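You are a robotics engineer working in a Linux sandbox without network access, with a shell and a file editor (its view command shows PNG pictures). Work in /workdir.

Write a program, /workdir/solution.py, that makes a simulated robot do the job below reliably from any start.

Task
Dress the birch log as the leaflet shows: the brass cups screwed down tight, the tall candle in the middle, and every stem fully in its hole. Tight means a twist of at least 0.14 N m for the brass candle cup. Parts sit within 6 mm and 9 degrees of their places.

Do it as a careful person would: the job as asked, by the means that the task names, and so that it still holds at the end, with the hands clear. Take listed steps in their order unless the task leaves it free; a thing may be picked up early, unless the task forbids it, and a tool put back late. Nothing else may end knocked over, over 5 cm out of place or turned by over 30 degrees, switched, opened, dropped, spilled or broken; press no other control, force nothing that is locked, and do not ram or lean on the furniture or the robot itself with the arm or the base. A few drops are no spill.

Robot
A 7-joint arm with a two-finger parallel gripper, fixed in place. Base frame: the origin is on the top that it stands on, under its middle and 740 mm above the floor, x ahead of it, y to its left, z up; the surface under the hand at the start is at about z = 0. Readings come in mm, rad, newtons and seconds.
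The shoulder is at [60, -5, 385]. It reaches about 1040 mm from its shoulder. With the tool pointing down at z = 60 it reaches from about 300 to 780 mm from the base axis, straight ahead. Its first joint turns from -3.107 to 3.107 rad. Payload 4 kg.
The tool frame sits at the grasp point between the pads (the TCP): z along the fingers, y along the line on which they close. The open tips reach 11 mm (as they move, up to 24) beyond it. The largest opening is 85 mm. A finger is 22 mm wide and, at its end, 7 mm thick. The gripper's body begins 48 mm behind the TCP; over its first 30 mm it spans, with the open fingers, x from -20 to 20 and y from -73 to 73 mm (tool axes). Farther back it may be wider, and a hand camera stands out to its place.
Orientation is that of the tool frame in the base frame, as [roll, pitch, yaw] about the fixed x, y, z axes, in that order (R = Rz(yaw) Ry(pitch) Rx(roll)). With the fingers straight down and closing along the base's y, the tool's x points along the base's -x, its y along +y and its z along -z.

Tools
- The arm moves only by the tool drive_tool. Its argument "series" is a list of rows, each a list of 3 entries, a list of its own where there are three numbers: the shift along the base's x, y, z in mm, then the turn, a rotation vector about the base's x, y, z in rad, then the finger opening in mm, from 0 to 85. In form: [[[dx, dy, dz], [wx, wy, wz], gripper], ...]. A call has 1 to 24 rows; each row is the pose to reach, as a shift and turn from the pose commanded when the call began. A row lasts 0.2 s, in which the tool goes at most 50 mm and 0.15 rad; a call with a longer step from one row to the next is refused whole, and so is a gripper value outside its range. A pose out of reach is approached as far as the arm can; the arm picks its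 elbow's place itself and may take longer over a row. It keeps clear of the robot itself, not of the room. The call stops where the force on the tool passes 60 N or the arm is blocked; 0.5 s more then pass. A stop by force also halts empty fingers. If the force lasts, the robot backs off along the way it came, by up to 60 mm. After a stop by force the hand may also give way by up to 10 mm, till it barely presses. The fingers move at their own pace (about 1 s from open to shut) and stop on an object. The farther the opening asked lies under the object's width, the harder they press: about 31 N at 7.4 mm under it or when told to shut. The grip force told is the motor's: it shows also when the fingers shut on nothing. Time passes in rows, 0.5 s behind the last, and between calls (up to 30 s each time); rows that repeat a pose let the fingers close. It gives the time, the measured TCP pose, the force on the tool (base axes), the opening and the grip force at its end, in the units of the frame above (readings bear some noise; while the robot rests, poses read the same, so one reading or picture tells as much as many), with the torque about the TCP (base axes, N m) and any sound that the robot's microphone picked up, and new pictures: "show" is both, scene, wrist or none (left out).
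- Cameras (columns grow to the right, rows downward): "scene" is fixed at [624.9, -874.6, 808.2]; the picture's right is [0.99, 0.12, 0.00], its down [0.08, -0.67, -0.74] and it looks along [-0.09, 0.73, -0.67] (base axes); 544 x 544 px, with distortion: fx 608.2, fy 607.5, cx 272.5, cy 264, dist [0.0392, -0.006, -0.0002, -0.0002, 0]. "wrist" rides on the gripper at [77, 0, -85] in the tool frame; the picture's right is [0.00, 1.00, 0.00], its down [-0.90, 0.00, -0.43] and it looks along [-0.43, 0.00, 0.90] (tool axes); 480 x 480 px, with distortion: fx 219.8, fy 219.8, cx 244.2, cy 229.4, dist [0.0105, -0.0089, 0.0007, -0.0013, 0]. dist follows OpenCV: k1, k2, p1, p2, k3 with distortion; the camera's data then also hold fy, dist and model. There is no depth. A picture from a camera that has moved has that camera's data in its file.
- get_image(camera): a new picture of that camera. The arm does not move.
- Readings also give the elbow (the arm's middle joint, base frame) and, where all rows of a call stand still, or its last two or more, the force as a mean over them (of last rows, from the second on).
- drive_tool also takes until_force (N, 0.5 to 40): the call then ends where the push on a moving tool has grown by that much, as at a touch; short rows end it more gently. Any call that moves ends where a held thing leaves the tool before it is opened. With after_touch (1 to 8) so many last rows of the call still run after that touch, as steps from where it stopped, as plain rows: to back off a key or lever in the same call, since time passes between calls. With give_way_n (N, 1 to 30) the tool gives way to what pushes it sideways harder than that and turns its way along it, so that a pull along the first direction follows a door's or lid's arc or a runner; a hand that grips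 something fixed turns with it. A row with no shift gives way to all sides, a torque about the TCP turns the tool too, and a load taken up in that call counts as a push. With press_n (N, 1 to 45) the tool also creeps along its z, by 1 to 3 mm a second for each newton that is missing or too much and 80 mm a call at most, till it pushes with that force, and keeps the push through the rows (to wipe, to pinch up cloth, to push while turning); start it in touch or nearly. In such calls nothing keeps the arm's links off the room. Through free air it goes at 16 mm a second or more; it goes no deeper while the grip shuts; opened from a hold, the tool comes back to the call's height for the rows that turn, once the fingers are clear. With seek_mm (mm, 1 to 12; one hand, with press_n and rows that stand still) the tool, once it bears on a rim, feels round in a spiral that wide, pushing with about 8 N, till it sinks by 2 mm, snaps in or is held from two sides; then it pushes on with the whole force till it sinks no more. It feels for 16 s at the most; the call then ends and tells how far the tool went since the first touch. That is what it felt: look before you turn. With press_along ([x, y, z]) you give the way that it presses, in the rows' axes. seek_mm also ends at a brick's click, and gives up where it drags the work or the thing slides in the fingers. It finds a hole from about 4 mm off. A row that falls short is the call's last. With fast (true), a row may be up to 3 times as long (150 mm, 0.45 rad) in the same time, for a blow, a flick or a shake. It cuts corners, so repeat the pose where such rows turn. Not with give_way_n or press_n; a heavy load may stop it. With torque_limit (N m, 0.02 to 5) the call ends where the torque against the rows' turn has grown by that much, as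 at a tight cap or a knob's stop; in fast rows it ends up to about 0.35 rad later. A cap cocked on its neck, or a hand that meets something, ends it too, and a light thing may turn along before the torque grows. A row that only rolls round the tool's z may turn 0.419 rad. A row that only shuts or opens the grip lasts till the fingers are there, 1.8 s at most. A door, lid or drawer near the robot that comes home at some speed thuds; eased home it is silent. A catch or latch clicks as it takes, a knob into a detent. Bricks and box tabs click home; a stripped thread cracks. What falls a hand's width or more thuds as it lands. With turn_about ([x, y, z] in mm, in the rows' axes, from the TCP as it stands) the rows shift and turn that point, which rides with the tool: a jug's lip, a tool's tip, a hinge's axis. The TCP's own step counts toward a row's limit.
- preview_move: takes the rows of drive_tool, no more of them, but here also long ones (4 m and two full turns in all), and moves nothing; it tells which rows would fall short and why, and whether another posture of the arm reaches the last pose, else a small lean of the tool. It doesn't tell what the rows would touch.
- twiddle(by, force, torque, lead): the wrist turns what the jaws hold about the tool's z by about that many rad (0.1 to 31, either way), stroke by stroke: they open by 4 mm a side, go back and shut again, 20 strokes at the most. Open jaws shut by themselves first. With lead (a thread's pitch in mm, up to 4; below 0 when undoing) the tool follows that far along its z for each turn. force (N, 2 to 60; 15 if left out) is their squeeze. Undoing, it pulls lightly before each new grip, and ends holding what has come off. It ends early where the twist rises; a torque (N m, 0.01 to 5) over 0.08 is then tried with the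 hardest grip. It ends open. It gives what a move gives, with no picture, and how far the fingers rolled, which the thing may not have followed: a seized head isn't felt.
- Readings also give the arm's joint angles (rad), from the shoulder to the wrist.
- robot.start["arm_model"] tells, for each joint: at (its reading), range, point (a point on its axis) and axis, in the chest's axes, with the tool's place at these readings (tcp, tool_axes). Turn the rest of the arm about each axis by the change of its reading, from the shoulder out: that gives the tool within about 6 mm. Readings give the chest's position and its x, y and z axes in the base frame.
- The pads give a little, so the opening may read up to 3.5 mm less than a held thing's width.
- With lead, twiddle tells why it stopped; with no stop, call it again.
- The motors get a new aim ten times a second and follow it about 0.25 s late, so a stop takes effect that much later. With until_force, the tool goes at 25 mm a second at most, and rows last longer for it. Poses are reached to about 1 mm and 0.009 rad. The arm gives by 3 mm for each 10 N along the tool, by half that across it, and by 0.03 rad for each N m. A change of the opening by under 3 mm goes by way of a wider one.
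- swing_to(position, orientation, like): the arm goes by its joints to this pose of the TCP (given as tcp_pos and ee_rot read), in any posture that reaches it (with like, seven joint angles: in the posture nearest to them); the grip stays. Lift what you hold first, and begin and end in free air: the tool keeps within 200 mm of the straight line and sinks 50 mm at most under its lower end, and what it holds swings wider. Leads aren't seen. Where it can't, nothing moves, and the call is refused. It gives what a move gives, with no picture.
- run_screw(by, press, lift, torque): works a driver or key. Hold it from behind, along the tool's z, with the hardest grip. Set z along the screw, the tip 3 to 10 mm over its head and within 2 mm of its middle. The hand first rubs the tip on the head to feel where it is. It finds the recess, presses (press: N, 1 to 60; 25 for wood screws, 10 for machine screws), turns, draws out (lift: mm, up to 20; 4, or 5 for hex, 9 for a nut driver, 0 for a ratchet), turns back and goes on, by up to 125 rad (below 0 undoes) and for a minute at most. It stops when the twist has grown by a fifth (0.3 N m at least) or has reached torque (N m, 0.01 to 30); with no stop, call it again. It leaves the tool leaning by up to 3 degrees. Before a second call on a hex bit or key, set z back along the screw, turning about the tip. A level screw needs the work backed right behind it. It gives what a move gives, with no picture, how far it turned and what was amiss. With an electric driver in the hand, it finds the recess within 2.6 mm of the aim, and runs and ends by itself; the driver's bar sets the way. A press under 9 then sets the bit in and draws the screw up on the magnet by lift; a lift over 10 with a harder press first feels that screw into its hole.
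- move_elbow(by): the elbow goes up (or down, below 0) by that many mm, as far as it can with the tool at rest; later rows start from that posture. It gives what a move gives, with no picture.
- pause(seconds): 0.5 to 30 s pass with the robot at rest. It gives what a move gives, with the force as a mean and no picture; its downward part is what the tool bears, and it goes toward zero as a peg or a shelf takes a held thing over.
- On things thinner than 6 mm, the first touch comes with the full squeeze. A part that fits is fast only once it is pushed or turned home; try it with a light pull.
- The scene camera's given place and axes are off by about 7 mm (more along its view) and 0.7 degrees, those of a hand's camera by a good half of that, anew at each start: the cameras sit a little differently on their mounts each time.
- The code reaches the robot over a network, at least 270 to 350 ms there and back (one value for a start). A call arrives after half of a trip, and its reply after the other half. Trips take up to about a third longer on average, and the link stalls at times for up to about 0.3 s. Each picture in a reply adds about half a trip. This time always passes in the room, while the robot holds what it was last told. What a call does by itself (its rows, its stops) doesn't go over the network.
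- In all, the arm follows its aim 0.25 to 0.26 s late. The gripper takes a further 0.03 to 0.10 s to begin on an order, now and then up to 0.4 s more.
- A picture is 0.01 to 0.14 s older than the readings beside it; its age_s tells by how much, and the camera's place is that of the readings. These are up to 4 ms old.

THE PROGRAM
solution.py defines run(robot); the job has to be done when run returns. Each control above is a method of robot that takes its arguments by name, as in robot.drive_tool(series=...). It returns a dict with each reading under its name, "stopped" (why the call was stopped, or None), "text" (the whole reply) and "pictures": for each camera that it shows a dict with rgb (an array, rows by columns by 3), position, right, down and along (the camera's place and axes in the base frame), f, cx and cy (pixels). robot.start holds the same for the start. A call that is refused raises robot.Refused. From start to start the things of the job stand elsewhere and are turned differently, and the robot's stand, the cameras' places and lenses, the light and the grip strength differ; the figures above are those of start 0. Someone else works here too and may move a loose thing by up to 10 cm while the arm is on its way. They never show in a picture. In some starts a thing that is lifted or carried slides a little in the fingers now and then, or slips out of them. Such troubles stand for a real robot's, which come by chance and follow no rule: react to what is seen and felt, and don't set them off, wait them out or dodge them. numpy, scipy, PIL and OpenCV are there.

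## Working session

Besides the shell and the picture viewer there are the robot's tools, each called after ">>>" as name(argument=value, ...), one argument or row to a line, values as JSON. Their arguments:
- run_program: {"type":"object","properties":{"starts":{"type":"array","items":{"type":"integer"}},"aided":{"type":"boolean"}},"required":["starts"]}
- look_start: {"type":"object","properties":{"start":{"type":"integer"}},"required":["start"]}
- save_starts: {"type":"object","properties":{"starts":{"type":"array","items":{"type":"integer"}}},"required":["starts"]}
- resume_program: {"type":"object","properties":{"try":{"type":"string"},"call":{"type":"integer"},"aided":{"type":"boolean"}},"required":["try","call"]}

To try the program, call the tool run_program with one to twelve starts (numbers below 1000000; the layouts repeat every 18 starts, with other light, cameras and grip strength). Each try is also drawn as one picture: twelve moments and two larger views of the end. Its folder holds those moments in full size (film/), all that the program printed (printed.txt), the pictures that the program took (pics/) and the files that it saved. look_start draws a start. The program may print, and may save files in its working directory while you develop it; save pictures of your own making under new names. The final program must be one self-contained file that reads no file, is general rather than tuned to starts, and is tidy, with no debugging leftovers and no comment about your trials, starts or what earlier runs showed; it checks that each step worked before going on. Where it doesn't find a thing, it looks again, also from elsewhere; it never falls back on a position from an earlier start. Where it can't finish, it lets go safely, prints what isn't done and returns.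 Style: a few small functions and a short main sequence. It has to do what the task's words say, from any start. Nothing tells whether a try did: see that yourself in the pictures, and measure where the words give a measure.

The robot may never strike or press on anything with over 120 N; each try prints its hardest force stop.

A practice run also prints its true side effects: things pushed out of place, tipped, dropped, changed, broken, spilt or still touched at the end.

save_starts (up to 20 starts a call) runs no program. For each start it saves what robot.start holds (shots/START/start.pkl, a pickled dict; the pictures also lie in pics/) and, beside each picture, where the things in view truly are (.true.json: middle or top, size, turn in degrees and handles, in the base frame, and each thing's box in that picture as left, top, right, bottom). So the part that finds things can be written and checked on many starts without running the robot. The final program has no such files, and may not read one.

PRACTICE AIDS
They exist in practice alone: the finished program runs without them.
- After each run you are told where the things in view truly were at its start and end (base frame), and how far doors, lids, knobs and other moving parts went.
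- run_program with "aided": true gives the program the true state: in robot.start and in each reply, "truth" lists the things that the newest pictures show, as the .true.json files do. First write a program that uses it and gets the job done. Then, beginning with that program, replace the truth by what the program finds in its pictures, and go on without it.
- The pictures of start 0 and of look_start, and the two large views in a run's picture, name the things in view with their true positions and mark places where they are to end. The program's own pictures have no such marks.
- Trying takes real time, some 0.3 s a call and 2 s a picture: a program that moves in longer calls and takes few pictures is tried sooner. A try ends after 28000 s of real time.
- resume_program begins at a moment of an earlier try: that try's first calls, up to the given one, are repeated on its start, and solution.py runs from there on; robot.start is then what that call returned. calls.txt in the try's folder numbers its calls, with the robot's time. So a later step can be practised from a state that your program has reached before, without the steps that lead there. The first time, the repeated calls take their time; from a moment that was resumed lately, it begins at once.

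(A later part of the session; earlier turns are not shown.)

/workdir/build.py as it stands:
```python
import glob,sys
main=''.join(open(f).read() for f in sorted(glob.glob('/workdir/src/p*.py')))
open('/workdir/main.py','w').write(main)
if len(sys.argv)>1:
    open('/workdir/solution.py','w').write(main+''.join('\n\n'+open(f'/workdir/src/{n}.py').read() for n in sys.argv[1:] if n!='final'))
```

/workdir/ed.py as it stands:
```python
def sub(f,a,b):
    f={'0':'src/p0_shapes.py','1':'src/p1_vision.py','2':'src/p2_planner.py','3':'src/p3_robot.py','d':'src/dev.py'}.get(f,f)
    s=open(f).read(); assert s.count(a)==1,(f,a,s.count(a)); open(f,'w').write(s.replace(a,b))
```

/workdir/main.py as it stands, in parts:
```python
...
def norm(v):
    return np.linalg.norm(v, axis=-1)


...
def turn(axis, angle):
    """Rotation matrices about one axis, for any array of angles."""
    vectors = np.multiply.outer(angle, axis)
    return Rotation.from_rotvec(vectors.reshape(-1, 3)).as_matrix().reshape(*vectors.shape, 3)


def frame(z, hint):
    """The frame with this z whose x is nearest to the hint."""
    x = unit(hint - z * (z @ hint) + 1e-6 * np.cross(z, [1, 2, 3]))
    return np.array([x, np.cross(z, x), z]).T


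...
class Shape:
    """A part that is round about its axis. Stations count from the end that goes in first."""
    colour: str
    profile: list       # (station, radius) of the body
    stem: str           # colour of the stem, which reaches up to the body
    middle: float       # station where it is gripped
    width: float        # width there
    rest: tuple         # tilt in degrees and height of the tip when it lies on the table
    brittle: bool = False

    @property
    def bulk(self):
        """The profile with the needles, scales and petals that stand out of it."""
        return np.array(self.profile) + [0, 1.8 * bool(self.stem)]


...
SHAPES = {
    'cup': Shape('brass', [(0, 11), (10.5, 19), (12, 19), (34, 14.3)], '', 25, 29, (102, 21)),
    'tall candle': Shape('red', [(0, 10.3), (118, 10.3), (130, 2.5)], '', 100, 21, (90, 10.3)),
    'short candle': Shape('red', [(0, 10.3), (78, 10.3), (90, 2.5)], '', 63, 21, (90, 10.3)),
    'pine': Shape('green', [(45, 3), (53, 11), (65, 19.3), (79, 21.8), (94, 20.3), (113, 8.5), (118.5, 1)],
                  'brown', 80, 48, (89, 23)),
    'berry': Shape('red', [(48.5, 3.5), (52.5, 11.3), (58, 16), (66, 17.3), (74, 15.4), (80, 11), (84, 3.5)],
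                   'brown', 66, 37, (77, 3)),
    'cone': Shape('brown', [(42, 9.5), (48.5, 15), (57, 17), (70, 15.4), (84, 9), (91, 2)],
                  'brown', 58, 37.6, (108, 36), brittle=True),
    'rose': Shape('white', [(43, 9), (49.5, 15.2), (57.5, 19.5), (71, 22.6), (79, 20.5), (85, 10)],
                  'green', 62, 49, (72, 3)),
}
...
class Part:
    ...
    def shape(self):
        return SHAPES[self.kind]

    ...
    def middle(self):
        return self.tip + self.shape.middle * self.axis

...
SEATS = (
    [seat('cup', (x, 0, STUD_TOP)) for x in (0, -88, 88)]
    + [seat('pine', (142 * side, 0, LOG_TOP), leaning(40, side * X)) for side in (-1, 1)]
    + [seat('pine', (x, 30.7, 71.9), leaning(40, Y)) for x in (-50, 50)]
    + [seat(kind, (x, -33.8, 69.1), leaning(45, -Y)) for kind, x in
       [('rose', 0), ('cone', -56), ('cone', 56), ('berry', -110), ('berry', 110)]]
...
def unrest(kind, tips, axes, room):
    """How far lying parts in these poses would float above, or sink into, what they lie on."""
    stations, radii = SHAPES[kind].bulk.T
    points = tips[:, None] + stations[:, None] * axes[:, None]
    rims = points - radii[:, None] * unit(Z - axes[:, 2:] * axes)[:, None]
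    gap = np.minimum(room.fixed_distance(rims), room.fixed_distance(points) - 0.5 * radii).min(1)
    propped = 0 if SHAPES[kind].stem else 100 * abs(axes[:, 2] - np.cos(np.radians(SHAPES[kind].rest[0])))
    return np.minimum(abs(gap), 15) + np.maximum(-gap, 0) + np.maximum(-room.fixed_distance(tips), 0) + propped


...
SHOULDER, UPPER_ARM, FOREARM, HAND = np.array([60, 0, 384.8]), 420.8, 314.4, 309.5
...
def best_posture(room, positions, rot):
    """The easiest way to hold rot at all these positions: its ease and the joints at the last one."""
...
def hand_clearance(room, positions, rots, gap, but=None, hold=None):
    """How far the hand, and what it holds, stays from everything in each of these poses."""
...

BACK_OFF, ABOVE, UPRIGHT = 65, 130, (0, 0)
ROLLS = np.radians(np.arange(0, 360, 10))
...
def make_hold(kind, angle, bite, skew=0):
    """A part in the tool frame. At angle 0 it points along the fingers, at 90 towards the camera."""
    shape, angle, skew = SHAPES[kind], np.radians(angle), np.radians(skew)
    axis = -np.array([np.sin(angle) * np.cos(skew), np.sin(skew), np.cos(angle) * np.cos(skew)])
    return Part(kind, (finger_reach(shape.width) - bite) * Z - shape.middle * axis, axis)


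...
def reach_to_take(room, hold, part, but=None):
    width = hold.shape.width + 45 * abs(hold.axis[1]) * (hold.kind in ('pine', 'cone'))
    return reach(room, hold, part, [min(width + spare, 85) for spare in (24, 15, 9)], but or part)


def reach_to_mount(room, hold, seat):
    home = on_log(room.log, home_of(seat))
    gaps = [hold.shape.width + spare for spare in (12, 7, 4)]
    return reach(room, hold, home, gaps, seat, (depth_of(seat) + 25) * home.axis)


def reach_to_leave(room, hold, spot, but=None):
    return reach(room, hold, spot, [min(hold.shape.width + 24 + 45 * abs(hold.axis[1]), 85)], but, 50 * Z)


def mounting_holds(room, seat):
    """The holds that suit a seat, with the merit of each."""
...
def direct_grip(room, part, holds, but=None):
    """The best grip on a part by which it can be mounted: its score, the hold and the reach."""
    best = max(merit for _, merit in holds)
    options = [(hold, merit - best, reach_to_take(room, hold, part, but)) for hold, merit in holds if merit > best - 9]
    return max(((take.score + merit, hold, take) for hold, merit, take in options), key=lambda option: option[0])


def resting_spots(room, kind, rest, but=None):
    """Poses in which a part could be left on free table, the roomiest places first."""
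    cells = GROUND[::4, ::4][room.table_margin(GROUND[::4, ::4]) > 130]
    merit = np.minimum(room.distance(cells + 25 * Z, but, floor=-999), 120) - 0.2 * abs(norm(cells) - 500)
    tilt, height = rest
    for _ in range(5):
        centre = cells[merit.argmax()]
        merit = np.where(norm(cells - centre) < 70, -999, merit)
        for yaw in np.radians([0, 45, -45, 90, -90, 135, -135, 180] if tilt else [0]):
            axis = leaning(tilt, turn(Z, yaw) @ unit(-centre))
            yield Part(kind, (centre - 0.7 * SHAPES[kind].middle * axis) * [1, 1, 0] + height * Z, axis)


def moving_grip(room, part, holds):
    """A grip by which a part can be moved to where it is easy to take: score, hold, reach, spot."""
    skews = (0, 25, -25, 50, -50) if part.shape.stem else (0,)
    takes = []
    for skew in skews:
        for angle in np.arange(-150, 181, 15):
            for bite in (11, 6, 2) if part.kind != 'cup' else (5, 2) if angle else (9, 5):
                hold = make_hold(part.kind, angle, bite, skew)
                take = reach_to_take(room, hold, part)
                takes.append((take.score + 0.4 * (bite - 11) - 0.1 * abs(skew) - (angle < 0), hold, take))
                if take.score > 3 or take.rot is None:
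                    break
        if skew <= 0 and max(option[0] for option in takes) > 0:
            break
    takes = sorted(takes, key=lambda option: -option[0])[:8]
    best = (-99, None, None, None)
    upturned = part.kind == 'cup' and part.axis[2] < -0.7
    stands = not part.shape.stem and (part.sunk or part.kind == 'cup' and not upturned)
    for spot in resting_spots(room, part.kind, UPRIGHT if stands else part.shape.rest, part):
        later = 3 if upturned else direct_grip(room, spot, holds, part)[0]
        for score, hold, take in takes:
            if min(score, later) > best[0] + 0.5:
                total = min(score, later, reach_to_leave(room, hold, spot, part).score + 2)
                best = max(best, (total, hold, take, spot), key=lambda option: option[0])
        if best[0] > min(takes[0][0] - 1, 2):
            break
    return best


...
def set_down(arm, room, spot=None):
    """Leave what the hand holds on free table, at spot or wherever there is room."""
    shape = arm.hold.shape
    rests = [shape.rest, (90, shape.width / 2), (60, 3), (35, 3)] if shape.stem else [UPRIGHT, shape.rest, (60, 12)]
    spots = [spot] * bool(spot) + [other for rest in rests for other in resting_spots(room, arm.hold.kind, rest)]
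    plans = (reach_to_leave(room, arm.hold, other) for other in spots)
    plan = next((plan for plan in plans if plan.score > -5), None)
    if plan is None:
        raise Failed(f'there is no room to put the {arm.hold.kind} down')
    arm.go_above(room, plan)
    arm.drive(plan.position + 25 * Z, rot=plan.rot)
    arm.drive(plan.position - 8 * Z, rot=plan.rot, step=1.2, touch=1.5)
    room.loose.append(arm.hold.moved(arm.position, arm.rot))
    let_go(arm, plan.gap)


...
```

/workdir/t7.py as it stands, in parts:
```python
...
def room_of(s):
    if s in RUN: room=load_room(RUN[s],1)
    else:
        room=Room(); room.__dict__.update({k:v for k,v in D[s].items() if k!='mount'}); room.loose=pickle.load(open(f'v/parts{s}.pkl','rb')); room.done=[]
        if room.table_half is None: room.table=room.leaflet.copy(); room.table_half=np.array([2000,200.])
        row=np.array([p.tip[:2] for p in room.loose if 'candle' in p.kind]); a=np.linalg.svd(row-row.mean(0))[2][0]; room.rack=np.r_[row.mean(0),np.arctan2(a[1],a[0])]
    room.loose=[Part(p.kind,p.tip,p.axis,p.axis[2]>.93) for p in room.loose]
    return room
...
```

View /workdir/v/a.png

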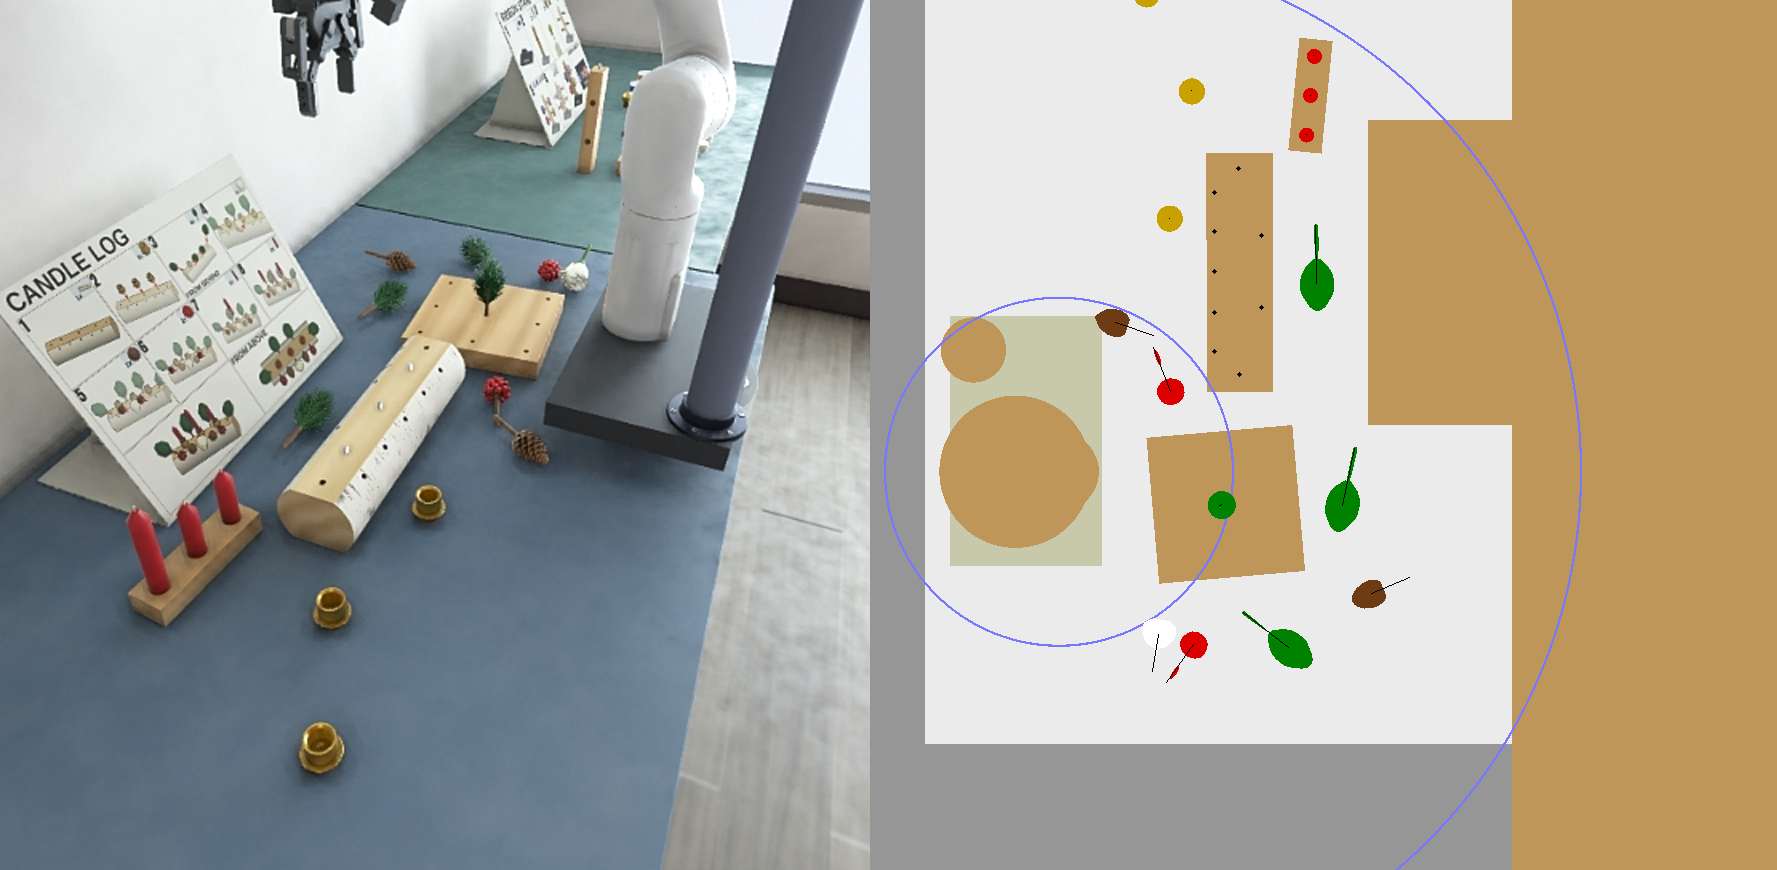

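```bash
cd /workdir && export OMP_NUM_THREADS=1 && python3 -c "
from ed import sub
sub('2','JOINT_LIMITS = np.array([3.05, 2.2, 3.05, 2.53,','JOINT_LIMITS = np.array([3.05, 2.2, 3.05, 2.57,')
" && python3 build.py && cat > t27.py <<'E'
from t7 import *
room=room_of(3); room.done=SEATS[:7]
room.loose=[p for p in room.loose if p.kind not in('cup','pine')]
for p in room.loose:
  if p.kind in('cone','berry','rose') and norm(p.middle)<350:
    print(p.kind,p.middle.round())
    for skew in (0,25,-25):
      out=[]
      for angle in range(-150,181,15):
        hold=make_hold(p.kind,angle,8,skew)
        rots = frame(p.axis, Z) @ turn(Z, ROLLS) @ frame(hold.axis, Z).T
        rots = rots[rots[:, 2, 2] < -0.35]
        if not len(rots): continue
        pos=p.tip-rots@hold.tip; shut=hand_clearance(room,pos,rots,hold.shape.width+9,p); k=shut.argmax()
        hover=pos[k]-65*rots[k][:,2]; top=np.r_[hover[:2],230]
        e=[best_posture(room,[q],rots[k])[0] for q in (pos[k],hover,top)]
        if shut[k]>-8: out.append('a%d c%.0f l%.0f e%s %.2f s%.0f'%(angle,shut[k],np.degrees(np.arccos(-rots[k][2,2])),np.round(e,2),best_posture(room,[pos[k],hover,top],rots[k])[0],reach_to_take(room,hold,p).score))
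      print(' skew',skew,*out,sep='\n    ')
E
python3 t27.py
```

```text
berry [214. 111.  18.]
 skew
    0
    a-135 c-1 l60 e[0.2  0.19 0.21] 0.07 s-20
    a-120 c5 l45 e[0.26 0.24 0.15] 0.15 s-24
    a-105 c3 l30 e[0.17 0.06 0.2 ] -0.02 s-32
    a-90 c6 l18 e[-0.14 -0.24  0.  ] -0.26 s-99
    a-75 c6 l10 e[-0.36 -0.49 -0.11] -1.51 s-99
    a-60 c1 l18 e[-0.31 -0.38 -0.16] -0.47 s-99
    a-45 c1 l31 e[-0.08 -0.14 -0.  ] -0.15 s-99
    a30 c-1 l46 e[0.15 0.19 0.1 ] 0.10 s-15
    a45 c1 l31 e[-0.08 -0.14 -0.02] -0.15 s-99
    a60 c1 l18 e[-0.31 -0.38 -0.16] -0.47 s-99
    a75 c6 l10 e[-0.36 -0.49 -0.11] -1.51 s-99
    a90 c6 l18 e[-0.14 -0.24  0.  ] -0.26 s-99
    a105 c3 l30 e[0.17 0.1  0.28] 0.08 s-3
    a120 c3 l45 e[0.38 0.36 0.34] 0.34 s-23
 skew
    25
    a-150 c-7 l69 e[0.32 0.3  0.17] 0.17 s-99
    a-135 c-2 l55 e[0.31 0.29 0.19] 0.19 s-21
    a-120 c0 l42 e[0.3  0.27 0.23] 0.20 s-15
    a-105 c3 l28 e[0.14 0.04 0.16] 0.02 s-34
    a-90 c5 l18 e[-0.14 -0.24  0.  ] -0.26 s-99
    a-75 c7 l10 e[-0.33 -0.45 -0.11] -1.47 s-99
    a-60 c1 l15 e[-0.36 -0.47 -0.15] -0.57 s-99
    a-45 c8 l31 e[-0.29 -0.28 -0.16] -0.39 s-99
    a-30 c1 l38 e[ 0.02 -0.    0.07] -0.02 s-99
    a30 c-6 l38 e[0.18 0.09 0.15] 0.07 s-67
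    a45 c2 l25 e[-0.04 -0.13  0.05] -0.15 s-99
    a60 c6 l15 e[-0.36 -0.47 -0.15] -0.57 s-99
    a75 c4 l1 e[-0.15 -0.21  0.05] -0.27 s-99
    a90 c5 l15 e[-0.04 -0.08  0.14] -0.12 s-99
    a105 c-2 l30 e[0.24 0.23 0.37] 0.15 s-19
    a120 c-3 l43 e[0.38 0.34 0.33] 0.33 s-23
 skew
    -25
    a-135 c-4 l55 e[0.34 0.32 0.23] 0.22 s-26
    a-120 c0 l42 e[0.26 0.29 0.32] 0.13 s-12
    a-105 c4 l28 e[0.13 0.06 0.23] -0.08 s-20
    a-90 c10 l18 e[-0.14 -0.24  0.  ] -0.26 s-99
    a-75 c9 l10 e[-0.33 -0.45 -0.11] -1.54 s-99
    a-60 c6 l15 e[-0.36 -0.47 -0.15] -0.57 s-99
    a-45 c2 l25 e[-0.04 -0.13  0.07] -0.15 s-99
    a-30 c-6 l38 e[0.18 0.13 0.23] 0.11 s-66
    a15 c-7 l55 e[0.15 0.19 0.01] -0.03 s-99
    a30 c8 l44 e[-0.03 -0.03 -0.05] -0.07 s-99
    a45 c8 l31 e[-0.29 -0.28 -0.16] -0.39 s-99
    a60 c1 l15 e[-0.36 -0.47 -0.15] -1.55 s-99
    a75 c7 l10 e[-0.33 -0.45 -0.11] -1.47 s-99
    a90 c5 l18 e[-0.14 -0.24  0.  ] -0.26 s-99
    a105 c3 l28 e[0.14 0.06 0.27] 0.04 s-32
    a120 c0 l42 e[0.33 0.33 0.36] 0.29 s-14
    a135 c-2 l55 e[0.38 0.39 0.25] 0.25 s-20
berry [ 246. -239.   18.]
 skew
    0
    a-135 c-7 l62 e[0.3  0.32 0.28] 0.28 s-35
    a-120 c-8 l60 e[0.35 0.28 0.14] 0.14 s-38
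    a-105 c-6 l43 e[0.35 0.35 0.25] 0.25 s-33
    a-90 c-4 l34 e[0.36 0.33 0.24] 0.24 s-26
    a-75 c-2 l29 e[0.34 0.3  0.29] 0.29 s-19
    a-60 c-2 l31 e[0.34 0.29 0.31] 0.29 s-18
    a-45 c-3 l38 e[0.37 0.32 0.3 ] 0.30 s-22
    a30 c-4 l49 e[0.33 0.34 0.25] 0.24 s-27
    a45 c-3 l38 e[-0.03 -0.11 -0.08] -0.15 s-22
    a60 c-2 l31 e[0.34 0.29 0.31] 0.28 s-18
    a75 c-2 l29 e[0.35 0.3  0.3 ] 0.29 s-19
    a90 c-4 l34 e[0.38 0.35 0.26] 0.26 s-26
    a105 c-6 l43 e[0.38 0.38 0.27] 0.27 s-32
    a120 c-8 l60 e[0.38 0.3  0.14] 0.14 s-38
 skew
    25
    a-150 c-8 l68 e[0.34 0.34 0.31] 0.30 s-99
    a-135 c-6 l56 e[0.34 0.34 0.27] 0.27 s-30
    a-120 c-4 l44 e[0.35 0.35 0.25] 0.25 s-24
    a-105 c-3 l36 e[0.36 0.32 0.25] 0.25 s-22
    a-90 c-2 l34 e[0.37 0.34 0.25] 0.25 s-19
    a-75 c-1 l19 e[-0.06 -0.23  0.01] -1.12 s-17
    a-60 c4 l22 e[-0.09 -0.28 -0.05] -1.13 s-9
    a-45 c4 l24 e[0.14 0.06 0.28] 0.03 s-8
    a-30 c2 l37 e[0.36 0.3  0.38] 0.29 s-3
    a-15 c0 l50 e[0.38 0.38 0.28] 0.27 s-6
    a0 c-6 l59 e[0.38 0.38 0.29] 0.29 s-33
    a15 c-5 l46 e[0.23 0.23 0.22] 0.21 s-29
    a30 c-4 l37 e[0.32 0.29 0.35] 0.26 s-25
    a45 c-2 l35 e[0.35 0.31 0.31] 0.30 s-19
    a60 c-3 l30 e[0.35 0.3  0.32] 0.30 s-22
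    a75 c-4 l39 e[0.38 0.38 0.27] 0.27 s-23
    a90 c-3 l43 e[0.39 0.39 0.29] 0.29 s-22
    a105 c-2 l49 e[0.39 0.39 0.22] 0.22 s-19
    a120 c-7 l52 e[0.39 0.39 0.27] 0.27 s-33
    a135 c-6 l56 e[0.38 0.38 0.29] 0.29 s-32
 skew
    -25
    a-150 c-6 l68 e[0.31 0.27 0.22] 0.15 s-33
    a-135 c-5 l67 e[0.31 0.15 0.07] 0.07 s-31
    a-120 c-3 l65 e[ 0.31  0.14 -0.01] -0.01 s-23
    a-105 c-2 l49 e[0.35 0.35 0.18] 0.18 s-19
    a-90 c-3 l43 e[0.35 0.35 0.26] 0.26 s-22
    a-75 c-4 l39 e[0.35 0.35 0.22] 0.22 s-23
    a-60 c-3 l30 e[0.33 0.28 0.29] 0.28 s-22
    a-45 c-2 l35 e[0.34 0.29 0.29] 0.29 s-19
    a-30 c-4 l37 e[0.35 0.28 0.35] 0.28 s-25
    a-15 c-5 l46 e[0.28 0.27 0.24] 0.24 s-29
    a0 c-2 l63 e[0.29 0.27 0.26] 0.20 s-30
    a15 c0 l50 e[0.3  0.27 0.22] 0.22 s-6
    a30 c2 l37 e[0.32 0.26 0.2 ] 0.20 s-4
    a45 c4 l24 e[0.1  0.06 0.21] -0.00 s-9
    a60 c4 l22 e[-0.09 -0.28 -0.06] -1.13 s-15
    a75 c-1 l19 e[-0.06 -0.23  0.01] -0.38 s-17
    a90 c-2 l34 e[0.37 0.34 0.25] 0.25 s-19
    a105 c-3 l36 e[0.37 0.34 0.26] 0.26 s-22
    a120 c-4 l44 e[0.37 0.37 0.24] 0.24 s-24
    a135 c-6 l56 e[0.37 0.37 0.27] 0.27 s-30
cone [139. 205.  18.]
 skew
    0
    a-150 c8 l42 e[0.23 0.29 0.28] 0.16 s-4
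    a-135 c6 l27 e[0.13 0.09 0.2 ] 0.04 s-1
    a-120 c-2 l30 e[0.32 0.28 0.35] 0.26 s-19
    a-105 c-7 l48 e[0.37 0.37 0.24] 0.24 s-36
    a105 c-7 l48 e[0.36 0.36 0.23] 0.23 s-37
    a120 c-2 l30 e[0.33 0.27 0.36] 0.27 s-19
    a135 c0 l32 e[ 0.   -0.07  0.07] -0.08 s-15
 skew
    25
    a-150 c-3 l51 e[0.14 0.17 0.05] 0.05 s-35
    a-135 c-5 l41 e[0.37 0.34 0.3 ] 0.29 s-37
    a-120 c-7 l47 e[0.38 0.38 0.27] 0.27 s-44
    a-105 c-6 l48 e[0.38 0.38 0.25] 0.25 s-41
    a-90 c-7 l52 e[0.38 0.38 0.28] 0.28 s-99
    a-75 c-7 l59 e[0.36 0.36 0.27] 0.27 s-99
    a90 c-5 l35 e[0.35 0.29 0.32] 0.29 s-28
    a105 c-0 l29 e[0.34 0.27 0.36] 0.27 s-12
    a120 c9 l13 e[0.09 0.1  0.28] 0.07 s4
    a135 c6 l22 e[0.06 0.03 0.21] -0.02 s-0
    a150 c-2 l34 e[0.16 0.12 0.21] 0.08 s-23
    a180 c-7 l47 e[0.31 0.34 0.31] 0.27 s-48
 skew
    -25
    a-150 c8 l41 e[0.31 0.29 0.25] 0.22 s4
    a-135 c9 l23 e[0.11 0.1  0.26] 0.03 s4
    a-120 c9 l13 e[0.09 0.1  0.25] 0.04 s1
    a-105 c-0 l29 e[0.33 0.27 0.35] 0.26 s-12
    a-90 c-5 l35 e[0.35 0.29 0.32] 0.29 s-28
    a75 c-7 l67 e[0.33 0.3  0.16] 0.16 s-99
    a90 c-7 l52 e[0.35 0.35 0.25] 0.25 s-99
    a105 c-6 l48 e[0.36 0.36 0.22] 0.22 s-42
    a120 c-7 l47 e[0.36 0.36 0.21] 0.21 s-44
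    a135 c-5 l41 e[0.36 0.32 0.28] 0.28 s-37
    a150 c-4 l37 e[0.35 0.29 0.34] 0.29 s-35
    a165 c-4 l43 e[0.28 0.29 0.3 ] 0.24 s-42
    a180 c-6 l47 e[0.36 0.34 0.3 ] 0.30 s-53
rose [ 197. -225.   29.]
 skew
    0
    a-150 c4 l33 e[0.31 0.25 0.29] 0.22 s-0
    a-135 c6 l33 e[0.17 0.13 0.27] 0.08 s-1
    a-120 c7 l26 e[-0.05 -0.17  0.03] -0.19 s-21
    a-105 c8 l33 e[-0.39 -1.65 -1.46] -2.55 s-41
    a-90 c-1 l34 e[-0.44 -1.72 -1.52] -2.78 s-41
    a75 c-1 l49 e[-0.27 -0.28 -0.37] -0.45 s-42
    a90 c-1 l34 e[-0.44 -1.72 -1.52] -2.78 s-42
    a105 c8 l33 e[-0.39 -1.65 -1.46] -2.56 s-41
    a120 c7 l26 e[-0.05 -0.17  0.03] -0.19 s-11
    a135 c6 l33 e[0.16 0.17 0.3 ] 0.09 s-1
    a150 c4 l33 e[0.34 0.3  0.36] 0.28 s0
    a165 c5 l45 e[0.38 0.37 0.26] 0.26 s0
    a180 c4 l57 e[0.38 0.39 0.3 ] 0.30 s-3
 skew
    25
    a-150 c8 l29 e[0.33 0.28 0.33] 0.28 s2
    a-135 c7 l33 e[0.35 0.3  0.31] 0.30 s1
    a-120 c7 l27 e[-0.1  -0.23 -0.03] -0.25 s-4
    a-105 c6 l33 e[-0.45 -1.78 -1.52] -2.83 s-22
    a-90 c-1 l34 e[-0.44 -1.72 -1.52] -2.78 s-30
    a-75 c1 l47 e[-0.3  -0.33 -0.4 ] -0.47 s-99
    a60 c-5 l63 e[-1.24 -0.1  -0.42] -1.59 s-99
    a75 c-2 l47 e[-0.3  -0.33 -0.4 ] -0.47 s-30
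    a90 c-1 l34 e[-0.44 -1.72 -1.52] -2.78 s-37
    a105 c7 l27 e[-0.45 -1.78 -0.39] -3.53 s-37
    a120 c12 l27 e[-0.1  -0.23 -0.03] -0.25 s-11
    a135 c13 l17 e[0.05 0.03 0.2 ] 0.03 s1
    a150 c13 l20 e[0.24 0.25 0.38] 0.20 s5
    a165 c13 l31 e[0.36 0.31 0.34] 0.30 s5
    a180 c11 l44 e[0.39 0.39 0.26] 0.26 s4
 skew
    -25
    a-150 c13 l20 e[0.21 0.22 0.35] 0.18 s4
    a-135 c13 l17 e[0.05 0.03 0.17] 0.03 s1
    a-120 c5 l43 e[0.09 0.06 0.08] 0.06 s-2
    a-105 c1 l21 e[-0.24 -0.46 -0.22] -1.31 s-37
    a-90 c-1 l34 e[-0.44 -1.72 -1.52] -2.78 s-37
    a-75 c-2 l47 e[-0.3  -0.33 -0.4 ] -0.47 s-30
    a-60 c-5 l61 e[ 0.01  0.02 -0.28] -0.30 s-99
    a60 c-5 l61 e[ 0.01  0.02 -0.28] -0.30 s-99
    a75 c1 l47 e[-0.3  -0.33 -0.4 ] -0.47 s-33
    a90 c-1 l34 e[-0.44 -1.72 -1.52] -2.78 s-30
    a105 c6 l33 e[-0.45 -1.78 -1.52] -2.83 s-22
    a120 c7 l27 e[-0.1  -0.23 -0.03] -0.25 s-5
    a135 c7 l33 e[0.33 0.28 0.29] 0.28 s1
    a150 c8 l29 e[0.32 0.27 0.32] 0.27 s2
    a165 c10 l57 e[0.3  0.29 0.13] 0.13 s3
    a180 c11 l44 e[0.32 0.3  0.2 ] 0.20 s3
```

```bash
cd /workdir && export OMP_NUM_THREADS=1 && cat > t28.py <<'E'
from t7 import *
room=room_of(3); room.done=SEATS[:7]
room.loose=[p for p in room.loose if p.kind not in('cup','pine')]
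print(room.table,room.table_half)
for kind,k,(a,sk) in (('rose',7,(150,25)),('cone',8,(120,25))):
    p=min((p for p in room.loose if p.kind==kind),key=lambda p:norm(p.middle)); holds=mounting_holds(room,SEATS[k]); print(kind,[round(m) for h,m in holds])
    t=time.time(); r=moving_grip(room,p,holds); print('moving',r[0],time.time()-t)
    hold=make_hold(kind,a,8,sk)
    for spot in resting_spots(room,kind,p.shape.rest,p):
        print(spot.middle.round(),spot.axis.round(1),round(direct_grip(room,spot,holds,p)[0]),round(reach_to_leave(room,hold,spot,p).score),end=' | ')
    print()
E
python3 t28.py
```

```text
[280.         275.           4.71238898] [650. 405.]
rose [3, 2, 3, 2, 3, 2, 2, 1, 2, 0]
moving -26.579839849364777 14.21901559829712
[135. 463.  22.] [-0.3 -0.9  0.3] 5 -99 | [149. 464.  22.] [ 0.5 -0.8  0.3] 5 -99 | [124. 471.  22.] [-0.8 -0.5  0.3] 5 -99 | [157. 475.  22.] [ 0.9 -0.3  0.3] 6 -99 | [123. 485.  22.] [-0.9  0.3  0.3] 5 -99 | [156. 489.  22.] [0.8 0.5 0.3] 6 -99 | [131. 496.  22.] [-0.5  0.8  0.3] 5 -99 | [145. 497.  22.] [0.3 0.9 0.3] 5 -99 | [ 19. 482.  22.] [-0.  -1.   0.3] 5 -99 | [ 32. 487.  22.] [ 0.6 -0.7  0.3] 5 -99 | [  7. 488.  22.] [-0.7 -0.6  0.3] 5 -99 | [ 38. 499.  22.] [ 1.  -0.   0.3] 6 -99 | [  2. 501.  22.] [-1.   0.   0.3] 4 -99 | [ 33. 512.  22.] [0.7 0.6 0.3] 6 -99 | [  8. 513.  22.] [-0.6  0.7  0.3] 4 -99 | [ 21. 518.  22.] [0.  1.  0.3] 5 -99 | [ 77. 523.  22.] [-0.1 -0.9  0.3] 5 -99 | [ 91. 526.  22.] [ 0.6 -0.8  0.3] 5 -99 | [ 66. 529.  22.] [-0.8 -0.6  0.3] 5 -99 | [ 97. 537.  22.] [ 0.9 -0.1  0.3] 5 -99 | [ 63. 543.  22.] [-0.9  0.1  0.3] 5 -99 | [ 94. 551.  22.] [0.8 0.6 0.3] 6 -99 | [ 69. 554.  22.] [-0.6  0.8  0.3] 4 -99 | [ 83. 557.  22.] [0.1 0.9 0.3] 5 -99 | [ 77. 423.  22.] [-0.2 -0.9  0.3] 4 -99 | [ 90. 425.  22.]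 [ 0.5 -0.8  0.3] 4 -99 | [ 65. 430.  22.] [-0.8 -0.5  0.3] 4 -99 | [ 97. 437.  22.] [ 0.9 -0.2  0.3] 5 -99 | [ 63. 443.  22.] [-0.9  0.2  0.3] 5 -99 | [ 95. 450.  22.] [0.8 0.5 0.3] 5 -99 | [ 70. 455.  22.] [-0.5  0.8  0.3] 4 -99 | [ 83. 457.  22.] [0.2 0.9 0.3] 5 -99 | [134. 383.  22.] [-0.3 -0.9  0.3] 4 -99 | [148. 384.  22.] [ 0.4 -0.9  0.3] 4 -99 | [124. 392.  22.] [-0.9 -0.4  0.3] 4 -99 | [157. 394.  22.] [ 0.9 -0.3  0.3] 5 -99 | [123. 406.  22.] [-0.9  0.3  0.3] 5 -99 | [156. 408.  22.] [0.9 0.4 0.3] 5 -99 | [132. 416.  22.] [-0.4  0.9  0.3] 4 -99 | [146. 417.  22.] [0.3 0.9 0.3] 5 -99 | 
cone [3, 2, 3, 2, 3, 2, 2, 1, 2, 0]
moving -0.42314233341021446 7.837540864944458
[135. 464.  18.] [-0.3 -0.9 -0.3] -23 7 | [148. 465.  18.] [ 0.5 -0.8 -0.3] -2 7 | [125. 472.  18.] [-0.8 -0.5 -0.3] -3 7 | [156. 475.  18.] [ 0.9 -0.3 -0.3] -14 6 | [124. 485.  18.] [-0.9  0.3 -0.3] -4 7 | [155. 488.  18.] [ 0.8  0.5 -0.3] 2 6 | [132. 495.  18.] [-0.5  0.8 -0.3] -99 6 | [145. 496.  18.] [ 0.3  0.9 -0.3] -99 6 | [ 19. 483.  18.] [-0.  -1.  -0.3] -15 7 | [ 31. 488.  18.] [ 0.6 -0.7 -0.3] -2 6 | [  8. 489.  18.] [-0.7 -0.6 -0.3] -99 7 | [ 37. 499.  18.] [ 1.  -0.  -0.3] 3 6 | [  3. 501.  18.] [-1.   0.  -0.3] -99 6 | [ 32. 511.  18.] [ 0.7  0.6 -0.3] 2 6 | [  9. 512.  18.] [-0.6  0.7 -0.3] -99 6 | [ 21. 517.  18.] [ 0.   1.  -0.3] -99 6 | [ 78. 524.  18.] [-0.1 -0.9 -0.3] 1 7 | [ 90. 527.  18.] [ 0.6 -0.8 -0.3] 2 6 | [ 67. 530.  18.] [-0.8 -0.6 -0.3] 1 7 | [ 96. 538.  18.] [ 0.9 -0.1 -0.3] 3 6 | [ 64. 542.  18.] [-0.9  0.1 -0.3] -99 7 | [ 93. 550.  18.] [ 0.8  0.6 -0.3] -3 6 | [ 70. 553.  18.] [-0.6  0.8 -0.3] -99 7 | [ 82. 556.  18.] [ 0.1  0.9 -0.3] -99 6 | [ 77. 424.  18.] [-0.2 -0.9 -0.3] -41 7 | [ 89. 426.  18.] [ 0.5 -0.8 -0.3] -2 6 | [ 66. 431.  18.] [-0.8 -0.5 -0.3] -99 7 | [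 96. 437.  18.] [ 0.9 -0.2 -0.3] 2 6 | [ 64. 443.  18.] [-0.9  0.2 -0.3] -99 6 | [ 94. 449.  18.] [ 0.8  0.5 -0.3] 3 6 | [ 71. 454.  18.] [-0.5  0.8 -0.3] -99 6 | [ 83. 456.  18.] [ 0.2  0.9 -0.3] -30 4 | [135. 384.  18.] [-0.3 -0.9 -0.3] -99 6 | [147. 385.  18.] [ 0.4 -0.9 -0.3] -3 6 | [125. 393.  18.] [-0.9 -0.4 -0.3] -14 7 | [156. 395.  18.] [ 0.9 -0.3 -0.3] -2 6 | [124. 405.  18.] [-0.9  0.3 -0.3] -4 6 | [155. 407.  18.] [ 0.9  0.4 -0.3] -6 5 | [133. 415.  18.] [-0.4  0.9 -0.3] -3 6 | [145. 416.  18.] [ 0.3  0.9 -0.3] 1 5 | 
```

```bash
cd /workdir && export OMP_NUM_THREADS=1 && python3 - <<'E'
from ed import sub
sub('0',"    rest: tuple         # tilt in degrees and height of the tip when it lies on the table","    rest: float         # tilt in degrees when it lies on the table")
for a,b in (("(102, 21))","102)"),("100, 21, (90, 10.3))","100, 21, 90)"),("63, 21, (90, 10.3))","63, 21, 90)"),("(89, 23))","89)"),("(77, 3))","77)"),("(108, 36),","108,"),("(72, 3))","72)")): sub('0',a,b)
sub('1',"SHAPES[kind].rest[0]","SHAPES[kind].rest")
sub('2',"BACK_OFF, ABOVE, UPRIGHT = 65, 130, (0, 0)","BACK_OFF, ABOVE = 65, 130")
sub('2','''def resting_spots(room, kind, rest, but=None):
    """Poses in which a part could be left on free table, the roomiest places first."""''','''def resting_spots(room, kind, tilt, but=None):
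    """Poses with this tilt in which a part could be left on free table, the roomiest places first."""''')
sub('2',"    tilt, height = rest\n","    height = max(0, *SHAPES[kind].bulk @ [-np.cos(np.radians(tilt)), np.sin(np.radians(tilt))])\n")
sub('2','''    takes = sorted(takes, key=lambda option: -option[0])[:8]
''','''    takes = sorted(takes, key=lambda option: -option[0])[:10]
''')
sub('2','''    for spot in resting_spots(room, part.kind, UPRIGHT if stands else part.shape.rest, part):
''','''    tilts = [0] if stands else [part.shape.rest] + [np.degrees(np.arccos(part.axis[2]))] * (part.axis[2] < 0 and not upturned)
    for spot in (spot for tilt in tilts for spot in resting_spots(room, part.kind, tilt, part)):
''')
sub('3','''    rests = [shape.rest, (90, shape.width / 2), (60, 3), (35, 3)] if shape.stem else [UPRIGHT, shape.rest, (60, 12)]
    spots = [spot] * bool(spot) + [other for rest in rests for other in resting_spots(room, arm.hold.kind, rest)]
''','''    tilts = [shape.rest, 90, 60, 120, 35] if shape.stem else [0, shape.rest, 60]
    spots = [spot] * bool(spot) + [other for tilt in tilts for other in resting_spots(room, arm.hold.kind, tilt)]
''')
E
python3 build.py && (time python3 t7.py 3 11) & (cd /workdir; sleep 3; OMP_NUM_THREADS=1 python3 t7.py 6 13 10 12); wait; tail -2 runs/019_start*/log.txt
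```

```text
6 8cone[3] -99 r440 ->-9 MOVE a120 sk0; 9cone[3] -99 r729 ->-4 MOVE a-105 sk0
13 8cone[1] -99 r682 ->-6 MOVE a105 sk0; 10berr[-5] 5Traceback (most recent call last):
  File "/workdir/t7.py", line 25, in <module>
    r=choose_grip(room,p,holds); txt+=' r%d ->%.0f'%(norm(p.middle),r[0])+(' MOVE a%d sk%d'%(ang(r[1]),np.degrees(np.arcsin(r[1].axis[1]))) if r[3] else ''); sc=r[0]+2*bool(r[3])
  File "/workdir/main.py", line 1125, in choose_grip
    score, *moving = moving_grip(room, part, holds)
                     ~~~~~~~~~~~^^^^^^^^^^^^^^^^^^^
  File "/workdir/main.py", line 915, in moving_grip
    tilts = [0] if stands else [part.shape.rest] + [np.degrees(np.arccos(part.axis[2]))] * (part.axis[2] < 0 and not upturned)
                                                   ~~~~~~~~~~~~~~~~~~~~~~~~~~~~~~~~~~~~~~^~~~~~~~~~~~~~~~~~~~~~~~~~~~~~~~~~~~~
TypeError: can't multiply sequence by non-int of type 'numpy.bool'

real	0m42.354s
user	0m42.196s
sys	0m0.064s
Traceback (most recent call last):
  File "/workdir/t7.py", line 25, in <module>
    r=choose_grip(room,p,holds); txt+=' r%d ->%.0f'%(norm(p.middle),r[0])+(' MOVE a%d sk%d'%(ang(r[1]),np.degrees(np.arcsin(r[1].axis[1]))) if r[3] else ''); sc=r[0]+2*bool(r[3])
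  File "/workdir/main.py", line 1125, in choose_grip
    score, *moving = moving_grip(room, part, holds)
                     ~~~~~~~~~~~^^^^^^^^^^^^^^^^^^^
  File "/workdir/main.py", line 915, in moving_grip
    tilts = [0] if stands else [part.shape.rest] + [np.degrees(np.arccos(part.axis[2]))] * (part.axis[2] < 0 and not upturned)
                                                   ~~~~~~~~~~~~~~~~~~~~~~~~~~~~~~~~~~~~~~^~~~~~~~~~~~~~~~~~~~~~~~~~~~~~~~~~~~~
TypeError: can't multiply sequence by non-int of type 'numpy.bool'
tail: option used in invalid context -- 2
```

```bash
cd /workdir && export OMP_NUM_THREADS=1 && python3 - <<'E'
from ed import sub
sub('2','''    tilts = [0] if stands else [part.shape.rest] + [np.degrees(np.arccos(part.axis[2]))] * (part.axis[2] < 0 and not upturned)
''','''    tilts = [0 if stands else part.shape.rest]
    if part.shape.stem and part.axis[2] < 0:
        tilts.append(np.degrees(np.arccos(part.axis[2])))
''')
E
python3 build.py && (time python3 t7.py 3 11 0 2) & (cd /workdir; sleep 3; OMP_NUM_THREADS=1 python3 t7.py 10 12 1 16); wait; for f in runs/019_start*/log.txt; do tail -n1 $f; done
```

```text
10 8cone[3] -99 r500 ->-7 MOVE a105 sk0
3 9cone[-0] -99 r248 ->-99; 11berr[2] -14 r241 ->-11 MOVE a30 sk0
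12 8cone[3] -99 r816 ->-8 MOVE a105 sk0
11 1cup[-102] -99 r354 ->-2 MOVE a15 sk0
1 SURVEY short candle e55; 6pine[3] -99 r738 ->-8 MOVE a-105 sk50
0 6pine[3] -99 r642 ->-6 MOVE a135 sk50; 8cone[2] -99 r591 ->-5 MOVE a90 sk0
16 MISSING berry
2 SURVEY cup e101; 9cone[3] -3 r454 ->-3
3761 c1824 p453 end
2595 c1267 p278 end
5229 c2593 p584 end
2997 c1442 p327 end
real	2m45.061s
user	2m44.255s
sys	0m0.099s
```

```bash
cd /workdir && export OMP_NUM_THREADS=1 && python3 - <<'E'
from ed import sub
sub('2',"elbow + 0.6 * along * (SHOULDER - elbow)","elbow + 0.5 * along * (SHOULDER - elbow)")
E
python3 build.py; cat > t29.py <<'E'
from t7 import *
for s in map(int,sys.argv[1:]):
  room=room_of(s); room.loose=[p for p in room.loose if p.kind in('berry',)]
  print('layout',s,room.log.round(1))
  for k in (1,8,9,10,11):
    room.done=SEATS[:k]; print('  ',k,[round(m) for h,m in mounting_holds(room,SEATS[k])])
E
python3 t29.py 3 11 6 13 10 12 2
```

```text
layout 3 [309.1 275.1   4.7]
   1 [2]
   8 [3, 2, 3, 2, -1, 0, -3, -1, -5, -3]
   9 [1, 0, -18, -15, -19, -18, -19, -20, -12, -8]
   10 [3, 2, 3, 2, 2, 2, -1, 1, -2, -1]
   11 [2, 1, -6, -5, -11, -11, -10, -7, -4, -3]
layout 11 [325.2 -80.3   0.8]
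   1 [1]
   8 [3, 2, 3, 2, 2, 1, -1, 0, -7, -5]
   9 [3, 2, 3, 2, -2, -1, -4, -1, -4, -1]
   10 [3, 2, 3, 2, 3, 2, 2, 1, -1, 0]
   11 [3, 2, 3, 2, 2, 2, -1, 1, -1, 0]
layout 6 [372.7 256.8  -0. ]
   1 [2]
   8 [3, 2, -2, -1, -18, -17, -14, -9, -7, -4]
   9 [3, 2, 3, 2, 0, 0, -4, -2, -6, -4]
   10 [3, 2, -6, -5, -10, -7, -6, -5, -4, -2]
   11 [3, 2, 3, 2, 1, 2, -2, 0, -3, -2]
layout 13 [325.7 161.7   5.8]
   1 [2]
   8 [1, 0, -3, -2, -26, -26, -21, -21, -7, -4]
   9 [3, 2, 3, 2, 3, 1, -1, 0, -4, -1]
   10 [-101, -102, -9, -8, -27, -27, -11, -8, -3, -2]
   11 [3, 2, 3, 2, 3, 2, 1, 1, -1, 0]
layout 10 [442.7 -10.    5.5]
   1 [2]
   8 [3, 2, -2, -1, -19, -18, -19, -19, -7, -4]
   9 [3, 2, 3, 2, 1, 0, -3, -1, -6, -3]
   10 [3, 2, -6, -5, -10, -11, -7, -5, -4, -2]
   11 [3, 2, 3, 2, 2, 2, -1, 1, -2, -1]
layout 12 [398.8 252.3  -0. ]
   1 [2]
   8 [3, 2, -2, -1, -17, -16, -14, -8, -7, -4]
   9 [3, 2, 3, 2, 0, 0, -5, -2, -7, -4]
   10 [3, 2, -6, -5, -9, -6, -6, -4, -3, -2]
   11 [3, 2, 3, 2, 0, 2, -2, -1, -4, -2]
layout 2 [372.5  81.6   5.6]
   1 [2]
   8 [2, 0, -2, -1, -25, -20, -20, -21, -7, -4]
   9 [3, 2, 3, 2, 2, 1, -2, -1, -4, -1]
   10 [0, -1, -8, -7, -20, -20, -11, -8, -4, -2]
   11 [3, 2, 3, 2, 3, 2, 0, 1, -1, 0]
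```

```bash
cd /workdir && export OMP_NUM_THREADS=1 && cat > t29.py <<'E'
from t7 import *
for s in map(int,sys.argv[1:]):
  room=room_of(s); room.loose=[p for p in room.loose if p.kind in('berry',)]
  print('layout',s,room.log.round(1))
  for k in (8,9,10,11):
    room.done=SEATS[:k]; print('  ',k,' '.join('%d:%s'%(a,'/'.join('%d'%round(reach_to_mount(room,make_hold(SEATS[k].kind,a,b),SEATS[k]).score) for b in (11,7,5))) for a in (20,30,60,70,80,90,-60,-70,-80,-90,-100)))
E
python3 t29.py 3 6 & sleep 1; python3 t29.py 13 2 > v/o2.txt; wait; cat v/o2.txt
```

```text
layout 3 [309.1 275.1   4.7]
   8 20:6/6/6 30:6/6/6 60:0/3/5 70:-2/2/4 80:-14/-7/-3 90:-18/-14/-16 -60:0/3/4 -70:-2/2/2 -80:-14/-7/-3 -90:-18/-14/-16 -100:-99/-99/-99
   9 20:4/5/5 30:3/3/4 60:-16/-15/-13 70:-9/-3/-2 80:-14/-7/-3 90:-16/-12/-14 -60:-17/-16/-13 -70:-9/-4/-2 -80:-15/-8/-4 -90:-18/-14/-15 -100:-99/-99/-99
   10 20:6/6/6 30:6/6/6 60:2/5/6 70:1/4/5 80:-13/-9/-8 90:-20/-21/-20 -60:2/5/6 -70:0/3/4 -80:-9/-6/-8 -90:-12/-10/-8 -100:-99/-99/-99
   11 20:2/3/3 30:4/4/4 60:-7/-3/-2 70:-1/2/3 80:-13/-9/-8 90:-20/-21/-20 -60:-7/-3/-2 -70:-2/1/1 -80:-9/-6/-8 -90:-12/-10/-8 -100:-99/-99/-99
layout 6 [372.7 256.8  -0. ]
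   8 20:6/6/6 30:6/6/6 60:-12/-5/-3 70:-4/0/2 80:-14/-7/-3 90:-16/-12/-14 -60:-16/-15/-14 -70:-4/0/1 -80:-17/-10/-6 -90:-20/-16/-18 -100:-99/-99/-99
   9 20:6/7/7 30:7/7/7 60:-1/2/4 70:-3/1/3 80:-15/-8/-4 90:-19/-15/-17 -60:-1/2/3 -70:-3/1/1 -80:-15/-8/-4 -90:-19/-15/-17 -100:-99/-99/-99
   10 20:4/4/4 30:6/6/6 60:-3/0/1 70:0/3/4 80:-13/-9/-8 90:-20/-21/-20 -60:-6/-2/-1 -70:-3/0/1 -80:-9/-6/-8 -90:-12/-10/-8 -100:-99/-99/-99
   11 20:7/7/7 30:7/7/7 60:1/4/6 70:0/3/4 80:-13/-9/-8 90:-20/-21/-20 -60:1/4/5 -70:0/3/4 -80:-9/-6/-8 -90:-12/-10/-8 -100:-99/-99/-99
layout 13 [325.7 161.7   5.8]
   8 20:-99/-99/-99 30:3/3/3 60:-18/-17/-18 70:-4/1/2 80:-14/-7/-3 90:-16/-12/-14 -60:-18/-17/-18 -70:-4/1/1 -80:-16/-9/-4 -90:-18/-14/-15 -100:-99/-99/-99
   9 20:5/5/5 30:6/7/7 60:2/4/5 70:0/4/5 80:-14/-7/-2 90:-17/-13/-15 -60:3/3/4 -70:-1/3/4 -80:-14/-7/-3 -90:-18/-14/-16 -100:-99/-99/-99
   10 20:-99/-99/-99 30:-99/-99/-99 60:-8/-4/-2 70:0/3/4 80:-13/-8/-7 90:-20/-21/-20 -60:-8/-8/-7 -70:-2/1/2 -80:-9/-6/-8 -90:-12/-10/-8 -100:-99/-99/-99
   11 20:6/6/6 30:7/7/7 60:4/5/6 70:3/6/7 80:-13/-9/-8 90:-20/-21/-20 -60:3/5/6 -70:0/3/4 -80:-9/-6/-8 -90:-13/-10/-8 -100:-99/-99/-99
layout 2 [372.5  81.6   5.6]
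   8 20:2/3/3 30:4/4/4 60:-17/-17/-14 70:-4/0/2 80:-14/-7/-3 90:-16/-12/-14 -60:-18/-17/-18 -70:-4/0/1 -80:-16/-9/-5 -90:-18/-14/-16 -100:-99/-99/-99
   9 20:6/6/6 30:6/7/7 60:1/3/5 70:0/4/5 80:-14/-7/-2 90:-17/-13/-15 -60:2/3/4 -70:-1/3/4 -80:-14/-7/-3 -90:-17/-13/-15 -100:-99/-99/-99
   10 20:-99/-99/-99 30:2/2/2 60:-8/-4/-2 70:0/3/4 80:-13/-9/-7 90:-20/-21/-20 -60:-8/-8/-2 -70:-2/1/2 -80:-9/-6/-8 -90:-12/-10/-8 -100:-99/-99/-99
   11 20:7/7/7 30:7/7/7 60:3/5/6 70:3/6/7 80:-13/-9/-8 90:-20/-21/-20 -60:3/5/6 -70:0/3/4 -80:-9/-6/-8 -90:-13/-10/-8 -100:-99/-99/-99
```

```bash
cd /workdir && export OMP_NUM_THREADS=1 && python3 - <<'E'
from ed import sub
sub('2',"if merit > best - 9]","if merit > best - 12]")
E
python3 build.py dev; python3 t7.py 3 11 0 & sleep 1; python3 t7.py 6 13 10 > v/o2.txt; wait; cat v/o2.txt
```

```text
3 9cone[1] -99 r248 ->-5 MOVE a120 sk-25; 11berr[2] -14 r241 ->-10 MOVE a105 sk25
11 
0 6pine[3] -99 r642 ->-4 MOVE a120 sk-25; 8cone[3] -3 r591 ->-3
6 8cone[3] -4 r440 ->-4; 9cone[3] -99 r729 ->-4 MOVE a-105 sk0
13 
10 8cone[3] -4 r609 ->-4
```

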